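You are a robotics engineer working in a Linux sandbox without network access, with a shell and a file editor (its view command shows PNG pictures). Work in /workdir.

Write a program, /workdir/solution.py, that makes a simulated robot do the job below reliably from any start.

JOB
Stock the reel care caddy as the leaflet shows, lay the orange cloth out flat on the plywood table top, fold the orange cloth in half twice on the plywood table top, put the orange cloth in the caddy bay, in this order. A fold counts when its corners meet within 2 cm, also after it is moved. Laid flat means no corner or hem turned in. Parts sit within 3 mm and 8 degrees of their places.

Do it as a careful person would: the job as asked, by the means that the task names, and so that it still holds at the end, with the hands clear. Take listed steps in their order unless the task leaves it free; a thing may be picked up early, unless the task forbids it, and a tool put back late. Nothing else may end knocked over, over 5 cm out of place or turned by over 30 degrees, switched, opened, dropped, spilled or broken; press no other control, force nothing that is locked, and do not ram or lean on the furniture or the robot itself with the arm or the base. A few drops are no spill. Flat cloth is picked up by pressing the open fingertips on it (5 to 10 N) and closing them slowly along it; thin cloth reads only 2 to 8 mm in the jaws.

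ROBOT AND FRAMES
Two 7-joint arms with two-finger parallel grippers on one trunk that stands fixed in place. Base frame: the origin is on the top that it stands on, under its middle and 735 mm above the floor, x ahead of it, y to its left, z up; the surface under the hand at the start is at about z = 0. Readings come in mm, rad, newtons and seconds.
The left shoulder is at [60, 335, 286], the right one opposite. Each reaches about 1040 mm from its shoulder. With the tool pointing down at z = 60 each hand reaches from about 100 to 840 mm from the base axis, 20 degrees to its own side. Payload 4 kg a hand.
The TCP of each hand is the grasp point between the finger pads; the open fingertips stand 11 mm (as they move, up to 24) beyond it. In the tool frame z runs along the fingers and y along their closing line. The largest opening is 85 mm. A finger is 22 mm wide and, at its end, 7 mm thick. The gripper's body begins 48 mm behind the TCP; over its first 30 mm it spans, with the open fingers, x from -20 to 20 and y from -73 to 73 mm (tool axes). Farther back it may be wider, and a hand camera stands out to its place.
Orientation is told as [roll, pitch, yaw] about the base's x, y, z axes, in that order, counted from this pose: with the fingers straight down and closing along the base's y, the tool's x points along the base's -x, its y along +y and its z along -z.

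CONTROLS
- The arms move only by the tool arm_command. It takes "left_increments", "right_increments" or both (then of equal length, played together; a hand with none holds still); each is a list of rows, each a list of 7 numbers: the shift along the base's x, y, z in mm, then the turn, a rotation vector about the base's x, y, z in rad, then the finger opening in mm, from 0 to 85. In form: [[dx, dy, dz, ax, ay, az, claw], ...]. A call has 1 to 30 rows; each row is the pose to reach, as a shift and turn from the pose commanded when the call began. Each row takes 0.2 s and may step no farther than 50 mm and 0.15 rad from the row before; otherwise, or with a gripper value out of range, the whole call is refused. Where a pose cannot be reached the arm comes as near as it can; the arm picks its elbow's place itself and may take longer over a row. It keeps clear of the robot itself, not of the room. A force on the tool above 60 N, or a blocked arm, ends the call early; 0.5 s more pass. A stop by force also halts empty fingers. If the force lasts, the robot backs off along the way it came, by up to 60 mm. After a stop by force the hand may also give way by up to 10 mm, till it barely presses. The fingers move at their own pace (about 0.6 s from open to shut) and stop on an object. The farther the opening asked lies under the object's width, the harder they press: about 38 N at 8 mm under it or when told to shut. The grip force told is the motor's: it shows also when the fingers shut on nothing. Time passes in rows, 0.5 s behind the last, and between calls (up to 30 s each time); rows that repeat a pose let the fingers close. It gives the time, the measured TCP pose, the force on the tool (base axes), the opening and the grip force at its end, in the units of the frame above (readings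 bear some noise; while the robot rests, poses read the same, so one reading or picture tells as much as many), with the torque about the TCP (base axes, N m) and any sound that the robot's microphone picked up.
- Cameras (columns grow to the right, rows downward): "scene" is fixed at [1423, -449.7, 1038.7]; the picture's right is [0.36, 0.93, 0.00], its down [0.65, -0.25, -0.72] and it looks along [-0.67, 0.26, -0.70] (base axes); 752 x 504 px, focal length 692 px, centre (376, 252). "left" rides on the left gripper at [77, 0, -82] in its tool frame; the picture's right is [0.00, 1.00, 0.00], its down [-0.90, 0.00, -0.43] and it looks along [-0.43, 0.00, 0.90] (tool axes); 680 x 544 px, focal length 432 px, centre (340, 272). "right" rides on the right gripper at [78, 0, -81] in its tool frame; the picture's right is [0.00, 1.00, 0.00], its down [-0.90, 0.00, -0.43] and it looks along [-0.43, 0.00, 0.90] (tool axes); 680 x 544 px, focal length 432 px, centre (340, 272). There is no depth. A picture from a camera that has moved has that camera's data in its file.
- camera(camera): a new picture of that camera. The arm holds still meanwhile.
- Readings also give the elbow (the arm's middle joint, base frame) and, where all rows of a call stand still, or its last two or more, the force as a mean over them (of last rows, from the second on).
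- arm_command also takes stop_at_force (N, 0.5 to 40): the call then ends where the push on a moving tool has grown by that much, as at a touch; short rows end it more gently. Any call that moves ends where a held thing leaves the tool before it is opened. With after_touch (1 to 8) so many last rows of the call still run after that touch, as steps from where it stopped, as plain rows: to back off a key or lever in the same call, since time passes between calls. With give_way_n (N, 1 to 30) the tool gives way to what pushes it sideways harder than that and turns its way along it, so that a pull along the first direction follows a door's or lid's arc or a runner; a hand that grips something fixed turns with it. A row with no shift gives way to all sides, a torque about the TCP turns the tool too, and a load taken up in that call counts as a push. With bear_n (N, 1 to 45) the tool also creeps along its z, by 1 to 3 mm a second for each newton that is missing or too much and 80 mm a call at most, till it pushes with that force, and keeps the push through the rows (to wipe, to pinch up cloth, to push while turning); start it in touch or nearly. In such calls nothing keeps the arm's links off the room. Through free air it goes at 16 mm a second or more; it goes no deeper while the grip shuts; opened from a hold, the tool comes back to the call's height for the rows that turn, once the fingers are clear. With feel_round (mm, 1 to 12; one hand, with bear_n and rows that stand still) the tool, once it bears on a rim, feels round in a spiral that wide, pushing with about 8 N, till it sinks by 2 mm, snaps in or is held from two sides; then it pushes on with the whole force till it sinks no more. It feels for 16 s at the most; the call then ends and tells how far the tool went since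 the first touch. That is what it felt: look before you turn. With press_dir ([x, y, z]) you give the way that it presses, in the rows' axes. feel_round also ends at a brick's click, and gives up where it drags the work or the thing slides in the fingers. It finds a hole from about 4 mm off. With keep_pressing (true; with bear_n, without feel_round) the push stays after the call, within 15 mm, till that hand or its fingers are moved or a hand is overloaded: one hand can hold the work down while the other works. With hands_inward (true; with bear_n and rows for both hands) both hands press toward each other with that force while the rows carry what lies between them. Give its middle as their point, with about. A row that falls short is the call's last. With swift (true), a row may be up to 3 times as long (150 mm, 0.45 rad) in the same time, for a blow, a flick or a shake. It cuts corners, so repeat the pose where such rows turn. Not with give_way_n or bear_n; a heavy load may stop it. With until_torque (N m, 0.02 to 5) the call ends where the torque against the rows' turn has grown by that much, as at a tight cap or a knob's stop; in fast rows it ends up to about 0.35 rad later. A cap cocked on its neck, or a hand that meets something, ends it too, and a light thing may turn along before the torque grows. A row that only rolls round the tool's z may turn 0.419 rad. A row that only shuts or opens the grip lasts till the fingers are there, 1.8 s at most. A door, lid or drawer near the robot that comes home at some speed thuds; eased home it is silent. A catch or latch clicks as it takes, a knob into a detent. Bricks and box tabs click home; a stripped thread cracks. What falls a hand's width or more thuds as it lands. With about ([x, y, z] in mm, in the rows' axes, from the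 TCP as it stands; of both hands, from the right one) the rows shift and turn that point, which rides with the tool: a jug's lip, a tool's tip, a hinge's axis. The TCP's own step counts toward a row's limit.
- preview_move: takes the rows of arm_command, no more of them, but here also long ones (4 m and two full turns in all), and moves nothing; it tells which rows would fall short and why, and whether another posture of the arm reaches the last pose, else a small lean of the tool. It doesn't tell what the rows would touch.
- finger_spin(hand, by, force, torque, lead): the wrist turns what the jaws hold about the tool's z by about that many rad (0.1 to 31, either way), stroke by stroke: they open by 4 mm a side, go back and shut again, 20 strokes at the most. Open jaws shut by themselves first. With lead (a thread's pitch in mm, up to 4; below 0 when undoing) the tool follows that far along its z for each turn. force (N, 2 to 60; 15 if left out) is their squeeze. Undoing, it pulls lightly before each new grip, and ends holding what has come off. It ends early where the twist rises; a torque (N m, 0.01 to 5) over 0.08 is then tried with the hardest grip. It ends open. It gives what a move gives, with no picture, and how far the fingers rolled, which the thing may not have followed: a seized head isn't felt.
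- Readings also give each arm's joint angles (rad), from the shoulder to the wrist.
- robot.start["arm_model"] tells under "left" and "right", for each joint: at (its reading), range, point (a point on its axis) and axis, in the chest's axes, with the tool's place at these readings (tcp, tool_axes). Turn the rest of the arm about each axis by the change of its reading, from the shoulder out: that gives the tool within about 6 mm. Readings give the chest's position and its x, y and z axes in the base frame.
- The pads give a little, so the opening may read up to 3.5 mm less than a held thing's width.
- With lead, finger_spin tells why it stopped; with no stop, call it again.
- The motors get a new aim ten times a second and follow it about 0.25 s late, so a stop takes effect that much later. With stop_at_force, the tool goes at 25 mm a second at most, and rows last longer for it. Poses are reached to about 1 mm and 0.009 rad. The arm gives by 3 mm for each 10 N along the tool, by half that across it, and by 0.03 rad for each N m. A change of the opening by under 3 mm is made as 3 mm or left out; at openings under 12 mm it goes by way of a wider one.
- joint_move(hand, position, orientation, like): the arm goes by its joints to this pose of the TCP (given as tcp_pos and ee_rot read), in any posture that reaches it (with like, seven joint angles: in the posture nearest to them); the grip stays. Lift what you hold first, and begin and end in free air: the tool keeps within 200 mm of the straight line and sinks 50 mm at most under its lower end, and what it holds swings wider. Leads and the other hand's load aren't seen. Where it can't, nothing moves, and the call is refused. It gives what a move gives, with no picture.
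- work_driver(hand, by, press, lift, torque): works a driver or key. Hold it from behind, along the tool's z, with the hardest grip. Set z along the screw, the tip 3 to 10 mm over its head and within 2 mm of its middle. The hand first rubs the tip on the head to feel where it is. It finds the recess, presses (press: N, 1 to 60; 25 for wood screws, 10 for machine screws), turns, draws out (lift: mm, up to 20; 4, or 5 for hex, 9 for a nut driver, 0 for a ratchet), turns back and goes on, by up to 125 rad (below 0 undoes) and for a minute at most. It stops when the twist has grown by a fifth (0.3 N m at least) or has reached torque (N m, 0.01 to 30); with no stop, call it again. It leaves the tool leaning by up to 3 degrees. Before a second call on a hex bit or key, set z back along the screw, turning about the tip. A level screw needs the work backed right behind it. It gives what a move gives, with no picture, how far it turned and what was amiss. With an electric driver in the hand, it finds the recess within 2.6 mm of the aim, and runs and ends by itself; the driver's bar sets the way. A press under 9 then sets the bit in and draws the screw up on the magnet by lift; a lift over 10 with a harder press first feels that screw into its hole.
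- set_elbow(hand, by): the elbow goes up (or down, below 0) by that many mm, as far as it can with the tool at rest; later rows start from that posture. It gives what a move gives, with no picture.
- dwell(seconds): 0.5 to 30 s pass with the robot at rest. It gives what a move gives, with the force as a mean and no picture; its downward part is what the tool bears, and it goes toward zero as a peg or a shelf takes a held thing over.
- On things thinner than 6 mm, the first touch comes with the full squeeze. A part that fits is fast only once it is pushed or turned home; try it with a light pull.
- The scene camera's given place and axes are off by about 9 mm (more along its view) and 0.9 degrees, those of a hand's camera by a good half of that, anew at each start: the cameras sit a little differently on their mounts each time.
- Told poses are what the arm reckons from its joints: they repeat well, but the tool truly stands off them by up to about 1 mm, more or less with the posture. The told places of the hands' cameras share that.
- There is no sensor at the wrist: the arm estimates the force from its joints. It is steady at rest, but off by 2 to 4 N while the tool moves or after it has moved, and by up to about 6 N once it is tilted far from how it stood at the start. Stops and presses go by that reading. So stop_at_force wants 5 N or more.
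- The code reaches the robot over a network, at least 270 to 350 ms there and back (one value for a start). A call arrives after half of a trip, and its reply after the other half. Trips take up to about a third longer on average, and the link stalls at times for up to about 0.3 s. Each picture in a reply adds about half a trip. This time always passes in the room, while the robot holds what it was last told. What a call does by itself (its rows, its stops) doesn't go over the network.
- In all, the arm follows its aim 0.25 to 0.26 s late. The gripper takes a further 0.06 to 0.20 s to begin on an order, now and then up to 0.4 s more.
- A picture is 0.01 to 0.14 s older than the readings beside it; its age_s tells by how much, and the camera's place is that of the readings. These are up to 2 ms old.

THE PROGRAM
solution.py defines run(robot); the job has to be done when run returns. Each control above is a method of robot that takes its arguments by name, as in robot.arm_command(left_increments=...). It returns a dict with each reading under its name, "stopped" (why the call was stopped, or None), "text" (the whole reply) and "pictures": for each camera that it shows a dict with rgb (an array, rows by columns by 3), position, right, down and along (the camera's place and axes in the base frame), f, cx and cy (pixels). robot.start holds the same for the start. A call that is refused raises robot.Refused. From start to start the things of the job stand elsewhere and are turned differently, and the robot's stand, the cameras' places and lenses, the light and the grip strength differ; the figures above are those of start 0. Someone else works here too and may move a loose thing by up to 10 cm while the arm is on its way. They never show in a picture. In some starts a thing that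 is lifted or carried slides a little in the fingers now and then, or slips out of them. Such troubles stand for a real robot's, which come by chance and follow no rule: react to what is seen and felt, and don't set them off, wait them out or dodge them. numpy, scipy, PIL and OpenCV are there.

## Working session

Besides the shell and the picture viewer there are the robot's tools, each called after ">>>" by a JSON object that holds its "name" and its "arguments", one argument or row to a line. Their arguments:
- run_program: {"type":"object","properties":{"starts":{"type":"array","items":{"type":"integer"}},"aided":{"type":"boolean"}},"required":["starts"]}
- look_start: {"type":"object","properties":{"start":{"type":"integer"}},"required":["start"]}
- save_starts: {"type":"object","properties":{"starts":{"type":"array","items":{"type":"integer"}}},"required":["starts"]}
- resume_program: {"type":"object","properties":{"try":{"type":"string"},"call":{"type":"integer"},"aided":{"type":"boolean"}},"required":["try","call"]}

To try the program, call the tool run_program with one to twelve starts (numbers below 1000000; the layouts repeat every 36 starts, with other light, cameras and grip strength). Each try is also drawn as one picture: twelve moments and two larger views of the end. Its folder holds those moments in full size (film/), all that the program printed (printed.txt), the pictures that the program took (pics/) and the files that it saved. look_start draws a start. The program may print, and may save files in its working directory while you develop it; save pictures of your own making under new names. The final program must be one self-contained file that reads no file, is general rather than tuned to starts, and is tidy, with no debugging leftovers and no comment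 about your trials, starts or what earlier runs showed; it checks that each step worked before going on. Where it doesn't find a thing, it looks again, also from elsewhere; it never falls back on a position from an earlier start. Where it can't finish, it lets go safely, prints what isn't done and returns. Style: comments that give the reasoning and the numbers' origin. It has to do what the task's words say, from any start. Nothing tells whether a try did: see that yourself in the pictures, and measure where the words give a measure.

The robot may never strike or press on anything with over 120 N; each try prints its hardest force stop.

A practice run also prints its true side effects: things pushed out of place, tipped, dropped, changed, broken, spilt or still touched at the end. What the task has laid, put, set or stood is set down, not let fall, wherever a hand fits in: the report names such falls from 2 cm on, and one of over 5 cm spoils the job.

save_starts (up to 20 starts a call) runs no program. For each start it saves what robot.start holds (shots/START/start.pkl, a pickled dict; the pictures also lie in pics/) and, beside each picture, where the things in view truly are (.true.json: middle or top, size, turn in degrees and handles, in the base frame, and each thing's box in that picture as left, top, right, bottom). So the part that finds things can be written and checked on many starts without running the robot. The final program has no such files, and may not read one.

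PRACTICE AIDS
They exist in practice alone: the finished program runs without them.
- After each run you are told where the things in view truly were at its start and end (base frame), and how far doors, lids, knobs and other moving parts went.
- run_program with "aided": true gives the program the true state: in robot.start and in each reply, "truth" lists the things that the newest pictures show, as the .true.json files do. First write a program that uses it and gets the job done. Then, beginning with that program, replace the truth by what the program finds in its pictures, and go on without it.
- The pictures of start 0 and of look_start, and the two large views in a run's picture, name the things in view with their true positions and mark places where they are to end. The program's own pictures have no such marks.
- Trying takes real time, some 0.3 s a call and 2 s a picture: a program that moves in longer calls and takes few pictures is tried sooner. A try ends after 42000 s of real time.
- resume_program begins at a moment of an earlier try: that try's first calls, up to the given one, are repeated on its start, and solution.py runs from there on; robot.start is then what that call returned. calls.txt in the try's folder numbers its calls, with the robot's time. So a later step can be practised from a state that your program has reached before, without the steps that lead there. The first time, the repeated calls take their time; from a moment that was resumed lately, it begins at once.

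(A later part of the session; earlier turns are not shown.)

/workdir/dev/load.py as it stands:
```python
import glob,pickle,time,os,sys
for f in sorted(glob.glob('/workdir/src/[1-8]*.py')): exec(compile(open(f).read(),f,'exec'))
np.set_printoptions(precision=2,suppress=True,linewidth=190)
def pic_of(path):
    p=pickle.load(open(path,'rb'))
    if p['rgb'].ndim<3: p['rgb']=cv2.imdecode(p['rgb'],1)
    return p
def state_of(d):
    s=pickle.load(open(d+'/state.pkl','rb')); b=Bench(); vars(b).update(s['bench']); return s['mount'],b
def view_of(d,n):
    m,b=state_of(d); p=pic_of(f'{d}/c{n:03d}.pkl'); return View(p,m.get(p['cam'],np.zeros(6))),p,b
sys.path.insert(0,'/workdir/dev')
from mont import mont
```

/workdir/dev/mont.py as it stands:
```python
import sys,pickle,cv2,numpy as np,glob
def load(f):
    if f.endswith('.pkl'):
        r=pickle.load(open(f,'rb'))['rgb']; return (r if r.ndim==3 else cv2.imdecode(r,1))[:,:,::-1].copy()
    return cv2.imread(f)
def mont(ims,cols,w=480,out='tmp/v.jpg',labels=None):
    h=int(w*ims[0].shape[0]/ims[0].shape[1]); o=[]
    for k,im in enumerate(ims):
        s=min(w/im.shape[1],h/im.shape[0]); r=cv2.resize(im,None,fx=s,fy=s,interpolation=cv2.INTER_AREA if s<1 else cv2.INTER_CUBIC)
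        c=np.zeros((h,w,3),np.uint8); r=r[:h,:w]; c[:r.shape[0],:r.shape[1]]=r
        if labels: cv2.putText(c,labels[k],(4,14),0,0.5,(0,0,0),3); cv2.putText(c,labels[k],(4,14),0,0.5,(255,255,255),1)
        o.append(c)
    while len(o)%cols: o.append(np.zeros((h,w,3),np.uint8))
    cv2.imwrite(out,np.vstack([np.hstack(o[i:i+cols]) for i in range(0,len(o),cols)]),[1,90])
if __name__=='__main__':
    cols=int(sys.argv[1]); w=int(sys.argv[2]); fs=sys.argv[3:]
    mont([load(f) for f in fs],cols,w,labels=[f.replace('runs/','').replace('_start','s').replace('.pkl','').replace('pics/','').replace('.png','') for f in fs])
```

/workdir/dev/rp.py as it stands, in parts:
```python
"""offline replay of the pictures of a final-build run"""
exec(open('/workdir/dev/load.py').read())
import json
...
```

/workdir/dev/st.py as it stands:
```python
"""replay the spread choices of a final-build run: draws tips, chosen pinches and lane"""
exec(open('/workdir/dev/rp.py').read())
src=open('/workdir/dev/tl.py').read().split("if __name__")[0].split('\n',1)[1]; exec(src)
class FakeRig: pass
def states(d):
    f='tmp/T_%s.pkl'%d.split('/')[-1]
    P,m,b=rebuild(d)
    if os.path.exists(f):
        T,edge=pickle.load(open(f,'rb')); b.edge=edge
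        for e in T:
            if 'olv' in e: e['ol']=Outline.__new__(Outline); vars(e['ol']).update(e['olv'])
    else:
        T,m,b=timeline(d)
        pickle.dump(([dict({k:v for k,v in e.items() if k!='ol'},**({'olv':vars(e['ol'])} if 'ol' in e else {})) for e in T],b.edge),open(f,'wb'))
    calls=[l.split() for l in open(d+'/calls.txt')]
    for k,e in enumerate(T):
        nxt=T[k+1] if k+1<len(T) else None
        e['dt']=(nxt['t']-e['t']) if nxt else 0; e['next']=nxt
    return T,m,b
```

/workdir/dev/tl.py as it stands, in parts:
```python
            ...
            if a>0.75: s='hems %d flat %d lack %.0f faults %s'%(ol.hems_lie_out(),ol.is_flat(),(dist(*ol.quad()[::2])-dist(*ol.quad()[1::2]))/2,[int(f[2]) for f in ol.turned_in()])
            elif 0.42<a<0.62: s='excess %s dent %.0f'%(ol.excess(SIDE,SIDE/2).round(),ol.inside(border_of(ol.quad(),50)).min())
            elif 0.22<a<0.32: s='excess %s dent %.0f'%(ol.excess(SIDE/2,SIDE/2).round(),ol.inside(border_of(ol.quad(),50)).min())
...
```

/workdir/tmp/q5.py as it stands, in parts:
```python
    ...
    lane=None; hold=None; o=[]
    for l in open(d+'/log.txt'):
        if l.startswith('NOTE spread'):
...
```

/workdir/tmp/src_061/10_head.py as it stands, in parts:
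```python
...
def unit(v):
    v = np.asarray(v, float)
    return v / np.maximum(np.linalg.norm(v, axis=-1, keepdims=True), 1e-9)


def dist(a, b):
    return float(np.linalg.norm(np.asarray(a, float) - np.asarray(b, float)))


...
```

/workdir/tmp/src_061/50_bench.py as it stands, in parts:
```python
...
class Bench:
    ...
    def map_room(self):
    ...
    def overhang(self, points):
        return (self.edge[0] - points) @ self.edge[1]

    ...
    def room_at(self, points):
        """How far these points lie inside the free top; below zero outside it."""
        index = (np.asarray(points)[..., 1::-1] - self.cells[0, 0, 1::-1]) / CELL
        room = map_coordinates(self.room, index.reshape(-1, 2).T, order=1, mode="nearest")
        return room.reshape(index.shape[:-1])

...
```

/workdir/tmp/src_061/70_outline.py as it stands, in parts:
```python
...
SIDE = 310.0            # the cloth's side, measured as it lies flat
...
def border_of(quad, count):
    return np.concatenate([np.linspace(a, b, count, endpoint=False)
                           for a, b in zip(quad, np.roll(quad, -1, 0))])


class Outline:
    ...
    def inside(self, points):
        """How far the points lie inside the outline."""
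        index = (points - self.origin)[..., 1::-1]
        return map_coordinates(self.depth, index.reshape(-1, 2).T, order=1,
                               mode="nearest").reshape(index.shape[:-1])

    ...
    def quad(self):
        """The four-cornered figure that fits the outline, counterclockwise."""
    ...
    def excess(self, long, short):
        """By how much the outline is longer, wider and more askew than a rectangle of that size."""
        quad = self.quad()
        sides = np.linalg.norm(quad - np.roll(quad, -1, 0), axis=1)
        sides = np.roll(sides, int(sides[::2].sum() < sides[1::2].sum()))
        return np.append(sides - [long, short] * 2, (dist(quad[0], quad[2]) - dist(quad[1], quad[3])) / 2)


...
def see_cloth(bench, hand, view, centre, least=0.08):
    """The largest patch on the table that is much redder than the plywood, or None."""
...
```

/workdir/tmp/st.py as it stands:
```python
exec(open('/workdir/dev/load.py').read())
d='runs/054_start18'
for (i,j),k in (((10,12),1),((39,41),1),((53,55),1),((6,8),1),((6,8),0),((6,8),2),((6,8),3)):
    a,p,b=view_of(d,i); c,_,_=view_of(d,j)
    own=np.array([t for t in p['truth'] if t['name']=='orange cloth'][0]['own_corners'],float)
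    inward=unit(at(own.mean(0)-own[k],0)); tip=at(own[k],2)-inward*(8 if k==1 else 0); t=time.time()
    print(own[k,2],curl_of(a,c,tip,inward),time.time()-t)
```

View /workdir/tmp/a.jpg

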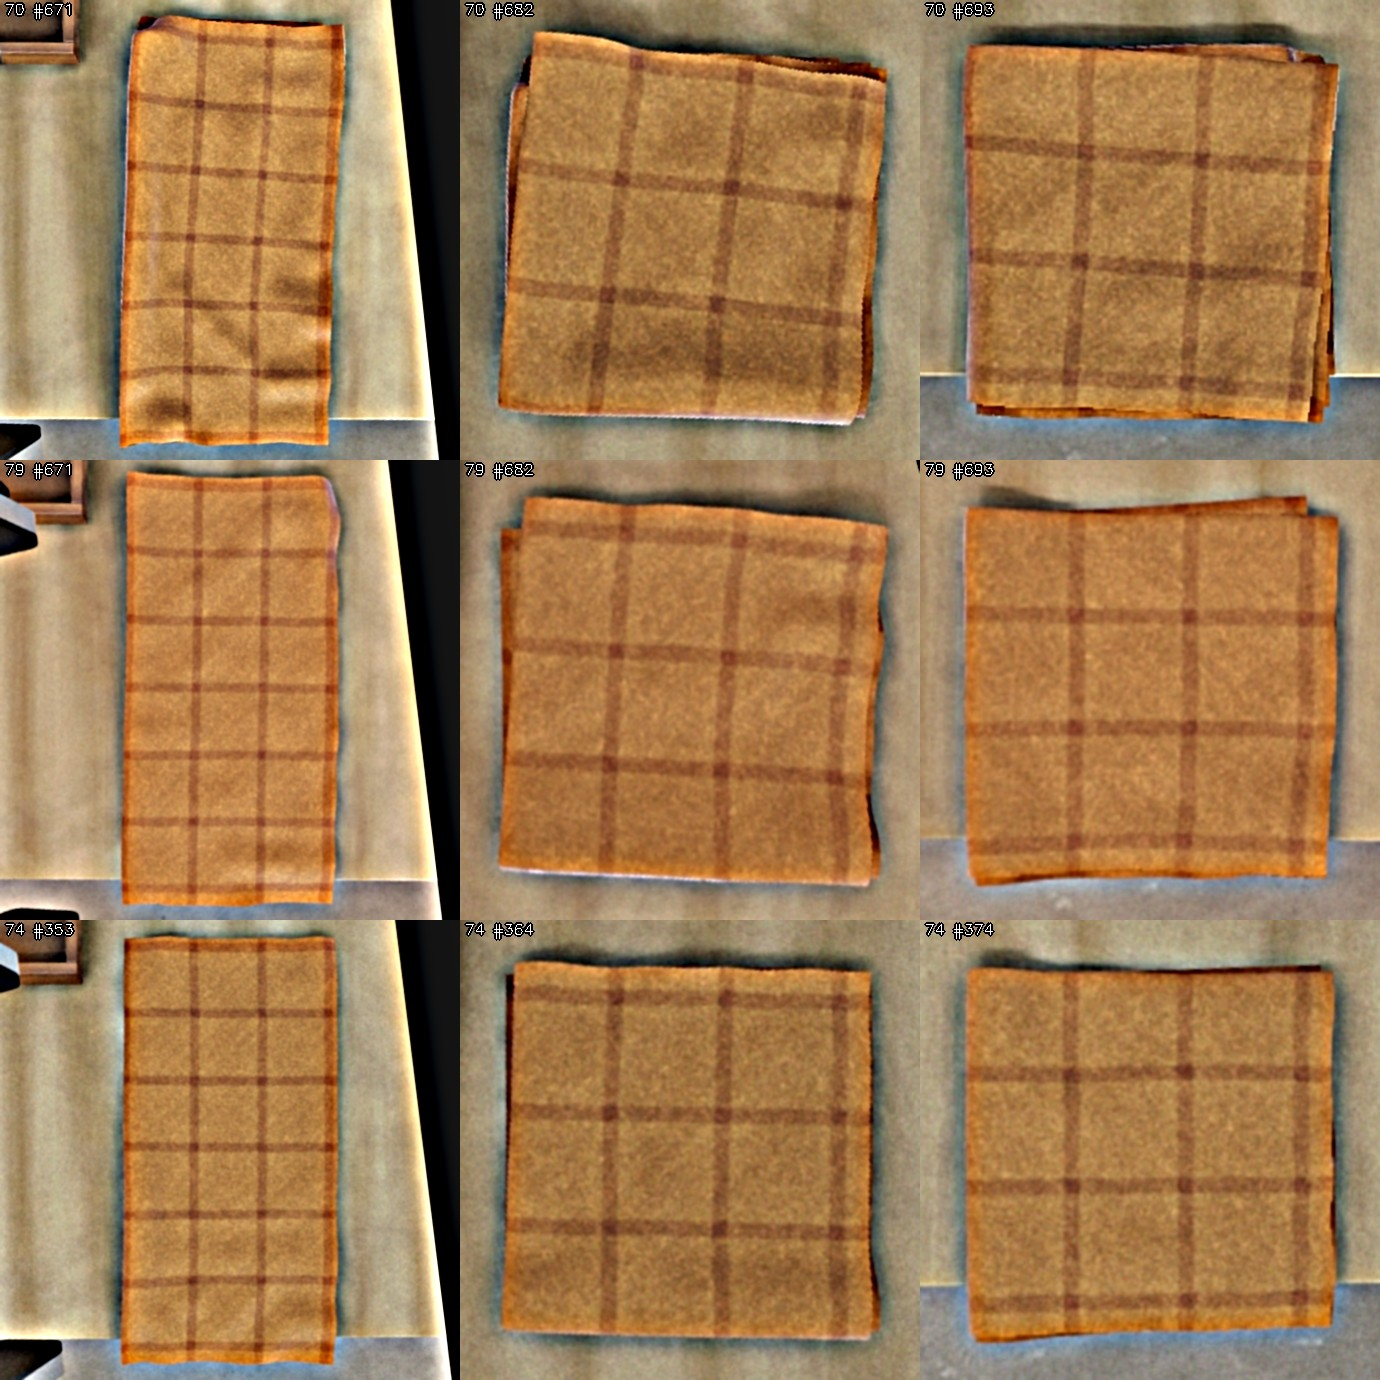

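```bash
cd /workdir; cat > tmp/a.py <<'E'
exec(open('/workdir/dev/load.py').read())
import json
np.set_printoptions(precision=0,suppress=True,linewidth=220)
rows=[]
for run in ('051','052','053','058','059','060'):
  for d in sorted(glob.glob('runs/%s_start*'%run)):
    try: L=open(d+'/log.txt').read().splitlines()
    except: continue
    E=[json.loads(l[l.index('{'):]) for l in L if 'EV {' in l]
    for i,e in enumerate(E):
        if e['kind']=='folded' and e.get('own') and e['L']>200:
            own=np.array(e['own']); D=np.linalg.norm((own[:,None]-own)[...,:2],axis=2)
            prs=[(a,b) for a in range(4) for b in range(a) if D[a,b]<150]
            if len(prs)!=2: continue
            nxt=[]
            for f in E[i+1:]:
                if f['kind']=='folded':
                    if f['L']>200: break
                    o=np.array(f['own']); nxt.append(round(np.linalg.norm(o[:,None]-o,axis=2).max()))
            try:
                v,p,b=view_of(d,e['n']); b.map_room(); ol=see_cloth(b,p['cam'],v,own.mean(0))
            except Exception as x: print(d,e['n'],'skip',x); continue
            q=ol.quad(); 
            # order the quad: loose corner of pair 0, of pair 1
            ks=[np.linalg.norm(q-own[list(pr)].mean(0),axis=1).argmin() for pr in prs]
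            sides=np.linalg.norm(q-np.roll(q,-1,0),axis=1)
            info=[]
            for k,pr in zip(ks,prs):
                nb=[(k+1)%4,(k-1)%4]; sh=min(nb,key=lambda j:dist(q[j],q[k])); lg=max(nb,key=lambda j:dist(q[j],q[k]))
                a,c=unit(q[sh]-q[k]),unit(q[lg]-q[k])
                rel=[[round((own[j]-q[k])@a),round((own[j]-q[k])@c),round(own[j][2])] for j in pr]
                info.append('gap %2d miss %3.0f w %3.0f %-30s'%(D[pr],-ol.inside(q[k]),dist(q[sh],q[k])-155,rel))
            ex=ol.excess(SIDE,SIDE/2)
            print('%-12s'%d[5:],' | '.join(info),ex,'dent %.0f'%ol.inside(border_of(q,50)).min(),'->',nxt)
            rows.append(dict(d=d,n=e['n'],own=own,q=q,ks=ks,prs=prs,nxt=nxt))
pickle.dump(rows,open('tmp/strips.pkl','wb'))
E
python3 tmp/a.py
```

```text
051_start0   gap  1 miss   3 w   1 [[3, -1, 1], [2, 0, 4]]        | gap 19 miss   5 w   2 [[7, 17, 3], [4, -2, 1]]       [ 1.  2.  3.  1. -1.] dent -6 -> [12]
051_start10  gap  4 miss   6 w  -3 [[7, 2, 1], [4, -1, 2]]        | gap  2 miss   4 w   1 [[3, 5, 9], [3, 2, 8]]         [-1.  1.  9. -3. -4.] dent -6 -> [4, 10]
051_start13  gap  4 miss   4 w   1 [[5, 3, 9], [4, -1, 2]]        | gap  2 miss   6 w   2 [[5, 4, 1], [5, 2, 7]]         [5. 2. 8. 1. 2.] dent -6 -> [12, 13]
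051_start15  gap 37 miss   6 w  -1 [[38, 11, 1], [3, -2, 3]]      | gap  8 miss   6 w   2 [[4, 0, 2], [9, 6, 1]]         [ 2. -1.  3.  2.  2.] dent -11 -> [38]
051_start15  gap  5 miss   2 w   1 [[2, -2, 5], [3, 3, 1]]        | gap  2 miss   5 w   1 [[4, 3, 3], [3, 0, 1]]         [ 7.  1.  4.  1. -0.] dent -7 -> [18, 24]
051_start17  gap 20 miss  -0 w -17 [[0, 3, 15], [20, 0, 1]]       | gap  6 miss   5 w  -1 [[0, 6, 4], [6, 5, 6]]         [  1. -17.   3.  -1.   2.] dent -7 -> [20, 28]
051_start2   gap  6 miss   2 w  -3 [[4, 7, 16], [2, 0, 1]]        | gap  3 miss   4 w   3 [[2, -4, 1], [5, -3, 4]]       [ 2. -3.  5.  3.  1.] dent -4 -> [16, 19]
051_start24  gap 17 miss   4 w   1 [[3, 0, 1], [9, 16, 19]]       | gap 11 miss   6 w   2 [[6, 12, 3], [6, 1, 4]]        [ 4.  2. 15.  1.  1.] dent -6 -> [24, 32]
051_start28  gap 25 miss  15 w -26 [[27, -5, 1], [5, 9, 1]]       | gap 12 miss   9 w  10 [[12, 13, 1], [7, 2, 4]]       [ 10.  10.   9. -26.   3.] dent -15 -> []
051_start3   gap  3 miss   7 w   2 [[9, 2, 2], [6, 1, 4]]         | gap 13 miss   2 w   1 [[7, 9, 16], [1, -3, 1]]       [7. 2. 6. 1. 1.] dent -7 -> [11, 16]
051_start31  gap 10 miss   7 w   1 [[3, 0, 1], [4, 10, 18]]       | gap  6 miss   3 w   0 [[0, 6, 1], [1, 0, 4]]         [10.  1.  3.  0.  2.] dent -7 -> [18, 17]
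051_start9   gap 10 miss   7 w   1 [[12, 5, 23], [4, -1, 1]]      | gap  4 miss   2 w   3 [[7, 6, 10], [4, 2, 14]]       [ 3.  1.  8.  3. -1.] dent -7 -> [22, 21]
052_start0   gap 20 miss  10 w  -0 [[3, 18, 1], [11, 0, 3]]       | gap 18 miss   4 w   1 [[5, 20, 14], [5, 2, 8]]       [ 8. -0. 18.  1.  1.] dent -10 -> []
052_start13  gap 23 miss  11 w   9 [[8, 22, 6], [9, -1, 4]]       | gap 45 miss  -2 w -19 [[13, 39, 11], [-4, -2, 1]]    [  8. -19.  12.   9.  -1.] dent -15 -> []
052_start15  gap  5 miss   2 w  -1 [[3, -2, 8], [3, 3, 1]]        | gap  4 miss   6 w   4 [[3, 5, 4], [4, 1, 1]]         [ 7.  4.  5. -1. -1.] dent -6 -> [12, 22]
052_start19  gap 64 miss   2 w  -5 [[63, 9, 4], [-1, 1, 3]]       | gap  7 miss   3 w  -0 [[1, 4, 7], [1, -3, 6]]        [ 2. -5.  1. -0.  2.] dent -3 -> [65, 80]
052_start22  gap 36 miss  23 w   3 [[5, 22, 8], [33, -1, 1]]      | gap 28 miss   8 w   2 [[1, 29, 3], [8, 2, 4]]        [26.  2.  5.  3. -1.] dent -23 -> []
052_start28  gap 36 miss  20 w  -1 [[34, -1, 3], [4, 18, 1]]      | gap 30 miss  10 w   2 [[8, 29, 17], [11, -1, 1]]     [22.  2.  5. -1.  2.] dent -20 -> []
052_start28  gap  8 miss   7 w   1 [[3, 1, 3], [1, 9, 1]]         | gap 13 miss   6 w   0 [[7, 13, 14], [4, -1, 1]]      [ 5.  1. 12.  0.  2.] dent -7 -> [17, 19]
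052_start9   gap 15 miss   9 w   2 [[16, 15, 1], [8, 2, 10]]      | gap  6 miss   6 w   3 [[5, 7, 12], [6, 1, 1]]        [ 6.  2. -1.  3. -2.] dent -9 -> [24, 186]
053_start1   gap 31 miss   4 w  -3 [[0, -2, 1], [32, 2, 1]]       | gap 28 miss   5 w  -4 [[-1, 2, 1], [27, -1, 1]]      [ 6. -4. -1. -3.  0.] dent -5 -> [29, 94]
053_start12  gap  8 miss   5 w  -1 [[6, 6, 16], [5, -2, 3]]       | gap  7 miss   6 w   7 [[11, 8, 1], [5, 4, 7]]        [11. -1.  6.  7.  0.] dent -6 -> [38, 54]
053_start14  gap  7 miss   4 w  -1 [[4, 5, 1], [2, -2, 4]]        | gap  7 miss   7 w   0 [[5, 9, 5], [5, 2, 5]]         [13. -1.  0.  0.  2.] dent -7 -> [14, 13]
053_start16  gap 10 miss   3 w   2 [[3, -2, 4], [14, 2, 1]]       | gap  5 miss   4 w   4 [[2, 1, 2], [6, -3, 1]]        [ 6.  4.  3.  2. -1.] dent -10 -> [19, 15]
053_start18  gap  6 miss   5 w   5 [[2, 2, 2], [1, 8, 1]]         | gap  6 miss   9 w   1 [[5, 4, 2], [8, -2, 1]]        [ 7.  5. 11.  1. -2.] dent -9 -> [29, 31]
053_start20  gap 11 miss   5 w   3 [[12, 0, 1], [2, 4, 6]]        | gap  2 miss   5 w   3 [[3, 2, 6], [3, 0, 1]]         [ 3.  3.  5.  3. -4.] dent -5 -> [13, 15]
053_start21  gap  8 miss   4 w   0 [[0, 4, 3], [5, 11, 1]]        | gap  7 miss   6 w   3 [[4, 5, 1], [5, -2, 1]]        [9. 3. 6. 0. 2.] dent -6 -> [12, 12]
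053_start33  gap 10 miss   5 w   0 [[1, 8, 2], [4, -2, 2]]        | gap  5 miss   5 w   2 [[5, 5, 1], [3, 0, 2]]         [ 2.  2. 10.  0.  1.] dent -5 -> [18, 21]
053_start4   gap 13 miss  11 w   0 [[13, 1, 1], [3, 11, 3]]       | gap 29 miss   7 w   2 [[17, 25, 30], [5, -2, 1]]     [14.  2.  5.  0.  1.] dent -11 -> []
053_start4   gap 64 miss   4 w  23 [[2, 0, 1], [66, -8, 1]]       | gap  5 miss   3 w  -7 [[-2, -1, 2], [3, 0, 1]]       [-9. -7. 14. 23. -2.] dent -11 -> []
053_start4   gap  3 miss   4 w   1 [[4, 3, 4], [3, 6, 1]]         | gap 19 miss  11 w  -4 [[13, 10, 18], [28, -3, 1]]    [ 6. -4.  9.  1. -1.] dent -11 -> []
053_start7   gap 12 miss  10 w  -1 [[20, 8, 27], [29, -1, 1]]     | gap  3 miss   6 w   4 [[7, 0, 4], [9, 2, 10]]        [ 2. -1.  1.  4.  0.] dent -10 -> []
053_start7   gap  7 miss   8 w  -2 [[6, 1, 1], [13, -1, 18]]      | gap 45 miss   6 w   0 [[15, 47, 3], [5, 2, 3]]       [ 8. -2. -1.  0.  0.] dent -8 -> [39, 49]
053_start8   gap 21 miss   6 w  -4 [[4, -1, 1], [11, 19, 21]]     | gap 13 miss   6 w   4 [[15, 8, 1], [5, 0, 8]]        [ 3.  4.  9. -4.  0.] dent -6 -> [14, 25]
058_start0   gap 30 miss   9 w   3 [[31, -5, 5], [3, 5, 1]]       | gap 16 miss   2 w   0 [[8, 11, 13], [-2, 0, 1]]      [0. 0. 9. 3. 6.] dent -9 -> [40]
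058_start10  gap 21 miss  13 w  -5 [[3, 11, 1], [20, -2, 3]]      | gap 14 miss   7 w   4 [[0, 13, 3], [6, 0, 3]]        [14. -5.  5.  4. -0.] dent -13 -> []
058_start10  gap 29 miss  10 w   1 [[30, 1, 1], [1, 9, 6]]        | gap 10 miss   8 w   0 [[2, 6, 5], [11, 1, 11]]       [ 8.  0. 10.  1.  2.] dent -10 -> [16]
058_start17  gap  3 miss   3 w   1 [[1, 0, 2], [3, -2, 1]]        | gap 19 miss   1 w  -0 [[16, 0, 3], [-3, 0, 1]]       [ 7.  1.  5. -0.  2.] dent -3 -> []
058_start2   gap 41 miss   1 w  -3 [[42, 1, 6], [1, 0, 12]]       | gap  6 miss   4 w   1 [[0, 1, 1], [3, 7, 6]]         [ 2.  1.  6. -3.  3.] dent -5 -> [41]
058_start24  gap  8 miss   8 w   1 [[8, 2, 7], [1, 8, 8]]         | gap  4 miss   4 w   1 [[4, 4, 1], [3, 0, 6]]         [10.  1. -1.  1. -1.] dent -8 -> [13]
058_start3   gap  6 miss   2 w  -2 [[4, 3, 1], [-2, 1, 7]]        | gap 20 miss  10 w   3 [[0, 8, 1], [17, -1, 2]]       [ 8. -2.  6.  3. -5.] dent -10 -> [27]
058_start6   gap 13 miss   8 w   3 [[8, 1, 6], [-2, 9, 3]]        | gap  2 miss   4 w   2 [[3, 2, 3], [3, 0, 11]]        [10.  3.  6.  2. -4.] dent -8 -> [13, 12]
058_start9   gap 13 miss   9 w -15 [[8, -2, 1], [7, 12, 1]]       | gap 17 miss  10 w   5 [[6, 20, 8], [8, 4, 1]]        [  5. -15.  19.   5.  -3.] dent -10 -> []
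059_start18  gap  1 miss   5 w   2 [[3, 2, 3], [1, 2, 1]]         | gap  6 miss   7 w   2 [[4, 3, 2], [9, -1, 1]]        [-1.  2.  8.  2. -2.] dent -7 -> []
060_start12  gap  6 miss   4 w   3 [[6, 1, 15], [8, 7, 13]]       | gap 12 miss   2 w   1 [[13, 3, 21], [1, -1, 4]]      [ 0.  1.  7.  3. -1.] dent -4 -> [15, 13]
060_start15  gap  5 miss   4 w   2 [[9, 2, 13], [5, -2, 18]]      | gap  4 miss   0 w  -2 [[2, -1, 14], [1, 3, 4]]       [ 1. -2.  4.  2.  2.] dent -4 -> [13]
060_start2   gap  6 miss   2 w   2 [[4, 2, 1], [-2, 2, 4]]        | gap  2 miss   4 w   3 [[4, 1, 11], [6, -1, 4]]       [8. 2. 7. 3. 2.] dent -4 -> [12, 13]
060_start20  gap  2 miss   2 w   3 [[5, 3, 14], [3, 4, 1]]        | gap  3 miss   4 w   2 [[3, 3, 3], [4, 1, 3]]         [ 4.  2. 11.  3.  0.] dent -4 -> []
060_start22  gap  8 miss   1 w   3 [[9, 1, 1], [1, 0, 3]]         | gap  2 miss   3 w   3 [[1, 0, 2], [3, -2, 1]]        [ 5.  3.  4.  3. -1.] dent -3 -> [10, 17]
060_start29  gap  5 miss   2 w   2 [[2, -2, 1], [2, 3, 13]]       | gap  4 miss   0 w   3 [[5, 7, 7], [3, 3, 15]]        [ 6.  3. 10.  2.  3.] dent -2 -> [10, 10]
060_start3   gap  4 miss   3 w   4 [[5, 1, 1], [1, 1, 6]]         | gap  9 miss   4 w   1 [[8, 1, 2], [-1, 3, 1]]        [10.  1.  7.  4. -0.] dent -4 -> []
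060_start34  gap 18 miss   9 w  -6 [[18, 16, 1], [10, 0, 7]]      | gap  3 miss   2 w   3 [[1, 0, 2], [4, -2, 1]]        [ 4.  3.  5. -6. -1.] dent -9 -> []
060_start5   gap 26 miss   8 w   3 [[5, 2, 1], [21, 23, 1]]       | gap  6 miss   6 w   1 [[2, 3, 2], [5, -2, 1]]        [5. 3. 9. 1. 2.] dent -8 -> [34, 29]
060_start8   gap 25 miss   3 w  -7 [[22, -3, 8], [-3, 1, 1]]      | gap  8 miss   3 w   3 [[0, -2, 1], [-1, 6, 2]]       [ 3. -7.  8.  3.  1.] dent -18 -> []
```

```bash
cd /workdir; cat > tmp/a.py <<'E'
exec(open('/workdir/dev/st.py').read())
np.set_printoptions(precision=0,suppress=True,linewidth=220)
for s in (68,69,70,72,73,74,75,76,77,79):
    d='runs/061_start%d'%s; T,m,b=states(d); print(s); prev=None
    for e in T:
        if e['kind']!='look': continue
        ol=e['ol']; a=ol.area/SIDE**2
        if e['z']<450 and b.room_at(e['c'])>-400 and (0.45<a<0.58 or 0.22<a<0.3):
            q=ol.quad(); L=SIDE if a>0.4 else SIDE/2
            print('   #%d z%d a%.2f %s'%(e['n'],e['z'],a,'' if ol.whole else 'PART'),'excess',ol.excess(L,SIDE/2),'dent %.1f'%ol.inside(border_of(q,50)).min(),'corners',ol.inside(q),'jut %.0f'%b.overhang(q).max())
E
python3 tmp/a.py
```

```text
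68
   #248 z400 a0.51 PART excess [12.  5.  3. -2.  1.] dent -28.5 corners [-29.   1. -13.  -3.] jut -214
   #379 z400 a0.52 PART excess [4. 4. 9. 3. 2.] dent -29.8 corners [ -4. -30.  -0.   1.] jut -191
   #389 z359 a0.53 PART excess [10.  4.  7.  3. -1.] dent -3.5 corners [-3. -2.  1.  1.] jut 18
   #402 z319 a0.27  excess [ 9. 11.  7. -8. -5.] dent -8.1 corners [-4. -7.  2. -8.] jut -146
   #412 z359 a0.26  excess [ 7.  7.  8. -5. -6.] dent -8.1 corners [-3. -6. -0. -8.] jut 24
69
   #342 z400 a0.52 PART excess [ 4.  0.  9.  5. -0.] dent -10.7 corners [  1. -11. -11.  -2.] jut -284
   #352 z359 a0.52  excess [ 7.  2.  6.  4. -1.] dent -5.5 corners [-4. -4.  0. -1.] jut 12
   #359 z359 a0.52  excess [-1.  2.  4.  4. -4.] dent -5.0 corners [-1. -4.  1. -1.] jut 13
   #366 z359 a0.51  excess [-10.   2.   3.   4.  -8.] dent -5.2 corners [-1. -5. -0. -1.] jut 18
   #373 z360 a0.51  excess [-11.   3.   1.   5.  -7.] dent -4.5 corners [-2. -5. -1. -1.] jut 16
   #384 z319 a0.27  excess [ 8.  2.  8.  9. -4.] dent -11.2 corners [ -2.  -3.  -2. -11.] jut -141
   #395 z359 a0.27  excess [4. 2. 7. 7. 2.] dent -8.4 corners [-3. -2. -8. -2.] jut 18
   #402 z359 a0.27  excess [4. 3. 6. 7. 3.] dent -8.6 corners [-3. -2. -9. -2.] jut 23
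   #418 z319 a0.26  excess [5. 2. 3. 2. 4.] dent -5.5 corners [-5. -1. -6. -3.] jut -302
70
   #274 z399 a0.52 PART excess [3. 3. 4. 2. 1.] dent -9.8 corners [-10.   2.   1.  -6.] jut -195
   #284 z359 a0.52  excess [ 2.  4.  7. -0. -0.] dent -5.4 corners [-5. -5.  2.  1.] jut 16
   #295 z320 a0.27  excess [ 5.  5.  7.  6. -4.] dent -9.9 corners [ -3.  -3.  -1. -10.] jut -144
   #305 z359 a0.27  excess [ 6.  4.  6.  6. -3.] dent -8.0 corners [-4. -4. -1. -8.] jut 21
   #655 z400 a0.51  excess [ 4. -2. 10.  2. -2.] dent -6.4 corners [-6.  2. -2. -6.] jut -53
   #662 z359 a0.51 PART excess [ 9. -2.  2.  2.  4.] dent -8.0 corners [-8.  2. -3. -6.] jut 18
   #671 z358 a0.51  excess [ 6. -2. -0.  2.  3.] dent -6.0 corners [-2.  1. -2. -6.] jut 17
   #682 z319 a0.27  excess [ 6. -6.  5. 11.  1.] dent -7.3 corners [-3. -1. -1. -7.] jut -148
   #693 z358 a0.27  excess [ 7. -1.  7.  6. -2.] dent -6.6 corners [-2. -3. -7. -3.] jut 17
72
   #265 z399 a0.52 PART excess [ 6.  3.  6.  5. -1.] dent -18.9 corners [-19.   1.  -1.  -4.] jut -193
   #275 z359 a0.53  excess [ 7.  4.  9.  3. -1.] dent -5.0 corners [-5.  0. -2. -2.] jut 12
   #282 z359 a0.52  excess [ 2.  3. 10.  3. -3.] dent -2.6 corners [-3. -0. -2. -2.] jut 21
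   #293 z320 a0.27  excess [ 4.  6. 10.  7. -2.] dent -9.1 corners [-5. -2. -1. -9.] jut -148
   #303 z359 a0.27  excess [ 4.  6.  9.  7. -3.] dent -8.2 corners [-3. -3. -2. -8.] jut 21
   #478 z399 a0.52  excess [ 3.  4. 11.  1. -1.] dent -5.7 corners [ 3.  1. -5. -6.] jut -76
   #488 z359 a0.52 PART excess [10.  1.  1.  5.  3.] dent -4.3 corners [-4. -1. -3. -2.] jut 18
   #497 z359 a0.52 PART excess [ 9. -3.  8.  7. -3.] dent -14.6 corners [-15.  -2.  -2.  -3.] jut -30
   #506 z359 a0.53  excess [7. 2. 6. 5. 1.] dent -2.1 corners [-2. -2. -2. -2.] jut 15
   #517 z319 a0.28  excess [ 6.  6.  9.  6. -2.] dent -7.3 corners [-0. -2.  0. -7.] jut -147
   #527 z358 a0.27  excess [ 5.  5.  6.  4. -1.] dent -5.5 corners [-1. -3. -1. -5.] jut 16
   #658 z399 a0.52 PART excess [ 5.  0. 10.  4. -3.] dent -13.0 corners [ -2. -13.   3.  -5.] jut -197
   #668 z359 a0.52  excess [ 3.  1. 12.  3.  2.] dent -5.6 corners [-6.  3. -4. -1.] jut 16
   #679 z320 a0.27  excess [ 5. -0.  7. 11.  2.] dent -9.3 corners [-5. -4. -6. -9.] jut -146
   #689 z358 a0.26  excess [ 6.  7.  3. -1.  4.] dent -6.7 corners [-7. -5. -6. -3.] jut 21
73
   #224 z400 a0.52 PART excess [-0.  2. 11.  4. -4.] dent -8.4 corners [ 3. -2. -4. -7.] jut -326
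   #236 z360 a0.52 PART excess [ 4.  4.  9. -1. -2.] dent -4.8 corners [-5. -1. -2. -2.] jut 14
   #245 z359 a0.52 PART excess [ 4.  4.  8. -1. -1.] dent -3.9 corners [-4. -3. -2. -2.] jut 18
   #258 z319 a0.27  excess [7. 7. 5. 3. 3.] dent -5.9 corners [-4. -0. -6. -3.] jut -146
   #268 z359 a0.27  excess [ 4.  1.  6.  7. -2.] dent -4.8 corners [-2. -3. -1. -5.] jut 24
   #284 z319 a0.26  excess [ 0.  2.  7. -2. -0.] dent -4.7 corners [-3. -5. -4. -2.] jut -292
74
   #249 z398 a0.51 PART excess [12. -9.  3.  7. -1.] dent -11.0 corners [-11. -11.   3.  -0.] jut -204
   #318 z399 a0.52  excess [ 5. -1. 10.  4.  1.] dent -5.5 corners [ 1.  2. -6. -3.] jut -75
   #328 z359 a0.51 PART excess [ 9.  3. -3.  2.  5.] dent -8.1 corners [-8. -5. -3. -2.] jut 20
   #337 z359 a0.51 PART excess [ 2.  3. 11.  2. -4.] dent -22.0 corners [-20.  -7.  -3.  -1.] jut -35
   #346 z359 a0.52  excess [6. 3. 4. 2. 1.] dent -2.8 corners [ 1. -2. -3. -2.] jut 12
   #353 z359 a0.52  excess [4. 3. 3. 2. 0.] dent -2.9 corners [-0. -3. -3. -2.] jut 16
   #364 z319 a0.27  excess [ 5.  6.  6.  4. -3.] dent -4.3 corners [-1. -3. -2. -4.] jut -140
   #374 z359 a0.26  excess [ 3.  6.  4. -1. -2.] dent -3.3 corners [-1. -3. -3. -2.] jut 21
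   #390 z319 a0.25 PART excess [ 5. -5.  5. -2.  0.] dent -6.1 corners [-3. -3. -6. -6.] jut -303
75
   #527 z400 a0.52 PART excess [ 3.  3.  4.  4. -5.] dent -19.5 corners [-19.  -1.   2.  -5.] jut -190
   #537 z359 a0.52  excess [4. 3. 8. 2. 4.] dent -2.9 corners [-3. -2. -2.  2.] jut 19
   #548 z320 a0.27  excess [ 6.  3.  7.  8. -1.] dent -9.2 corners [-2. -3. -1. -9.] jut -142
   #558 z359 a0.27  excess [ 6.  3.  5.  8. -3.] dent -8.3 corners [-3. -4. -2. -8.] jut 20
   #574 z319 a0.25 PART excess [ 4. -2. -2. -3.  2.] dent -12.5 corners [ -3.   1.  -1. -13.] jut -295
76
   #259 z399 a0.50 PART excess [  5.   7.   3. -12.  -4.] dent -7.5 corners [-7. -1.  6. -3.] jut -185
   #336 z399 a0.52 PART excess [5. 4. 0. 0. 0.] dent -13.5 corners [-14.   1.   5.  -5.] jut -179
   #346 z359 a0.52  excess [4. 3. 5. 2. 1.] dent -3.9 corners [-3. -4.  3. -3.] jut 16
   #357 z319 a0.27  excess [5. 1. 8. 3. 1.] dent -2.3 corners [-2. -1.  0. -2.] jut -148
   #367 z359 a0.26  excess [ 6.  1.  4.  2. -0.] dent -2.4 corners [-2. -2. -2. -1.] jut 19
   #383 z320 a0.26 PART excess [ 9.  4.  3. -3. -5.] dent -3.5 corners [-2. -1. -3. -3.] jut -283
77
   #370 z399 a0.52 PART excess [5. 2. 7. 2. 1.] dent -5.2 corners [-2.  1. -5. -4.] jut -129
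   #382 z360 a0.50  excess [ 3. -0. -4.  1.  1.] dent -8.8 corners [-5. -9.  0. -4.] jut 15
   #389 z359 a0.51  excess [ 2.  0. -4.  2.  0.] dent -5.9 corners [-6. -2.  0. -4.] jut 14
   #396 z359 a0.51  excess [ 3.  0. -4.  2.  0.] dent -5.4 corners [-5. -1. -1. -4.] jut 13
   #407 z319 a0.26  excess [ 6.  1.  2.  2. -0.] dent -3.8 corners [-1. -2. -0. -4.] jut -139
   #417 z359 a0.26  excess [ 1.  1.  6.  2. -0.] dent -6.6 corners [-7. -4. -2.  1.] jut 23
   #433 z319 a0.26  excess [-3.  1. 11. -2. -5.] dent -7.4 corners [-5. -7. -4. -6.] jut -292
79
   #349 z399 a0.51  excess [ 12. -10.   6.   3.  -5.] dent -9.3 corners [ 1. -8. -5. -4.] jut -71
   #358 z358 a0.52 PART excess [13.  7. -1. -1.  6.] dent -12.2 corners [-12.  -2.  -1.  -1.] jut 10
   #367 z358 a0.52 PART excess [ 7. 10. -2. -3.  5.] dent -4.5 corners [-4. -2. -1.  0.] jut 11
   #380 z319 a0.28  excess [ 2. 13. 21.  3. -8.] dent -16.4 corners [ -6.  -9. -16.  -8.] jut -141
   #635 z400 a0.52 PART excess [ 4.  2.  6.  5. -0.] dent -22.3 corners [-22.   2.   1.  -5.] jut -211
   #648 z358 a0.51  excess [ 4.  3.  7. -2. -4.] dent -10.6 corners [  4.  -0.  -4. -11.] jut 13
   #655 z358 a0.50  excess [ 16.   6. -17.   0.  13.] dent -11.3 corners [-8. -5. -9.  0.] jut 21
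   #662 z359 a0.51 PART excess [ 9. -4.  7.  4. -2.] dent -22.9 corners [-23.  -3. -10.  -2.] jut -40
   #671 z358 a0.52  excess [ 9.  4.  4. -1.  2.] dent -8.9 corners [-3. -4. -9.  1.] jut 18
   #682 z319 a0.28  excess [ 5.  4. 12.  8. -5.] dent -10.8 corners [ -1.  -3.  -5. -11.] jut -147
   #693 z357 a0.27  excess [ 5.  1.  9.  8. -5.] dent -9.0 corners [-1. -3. -2. -9.] jut 19
```

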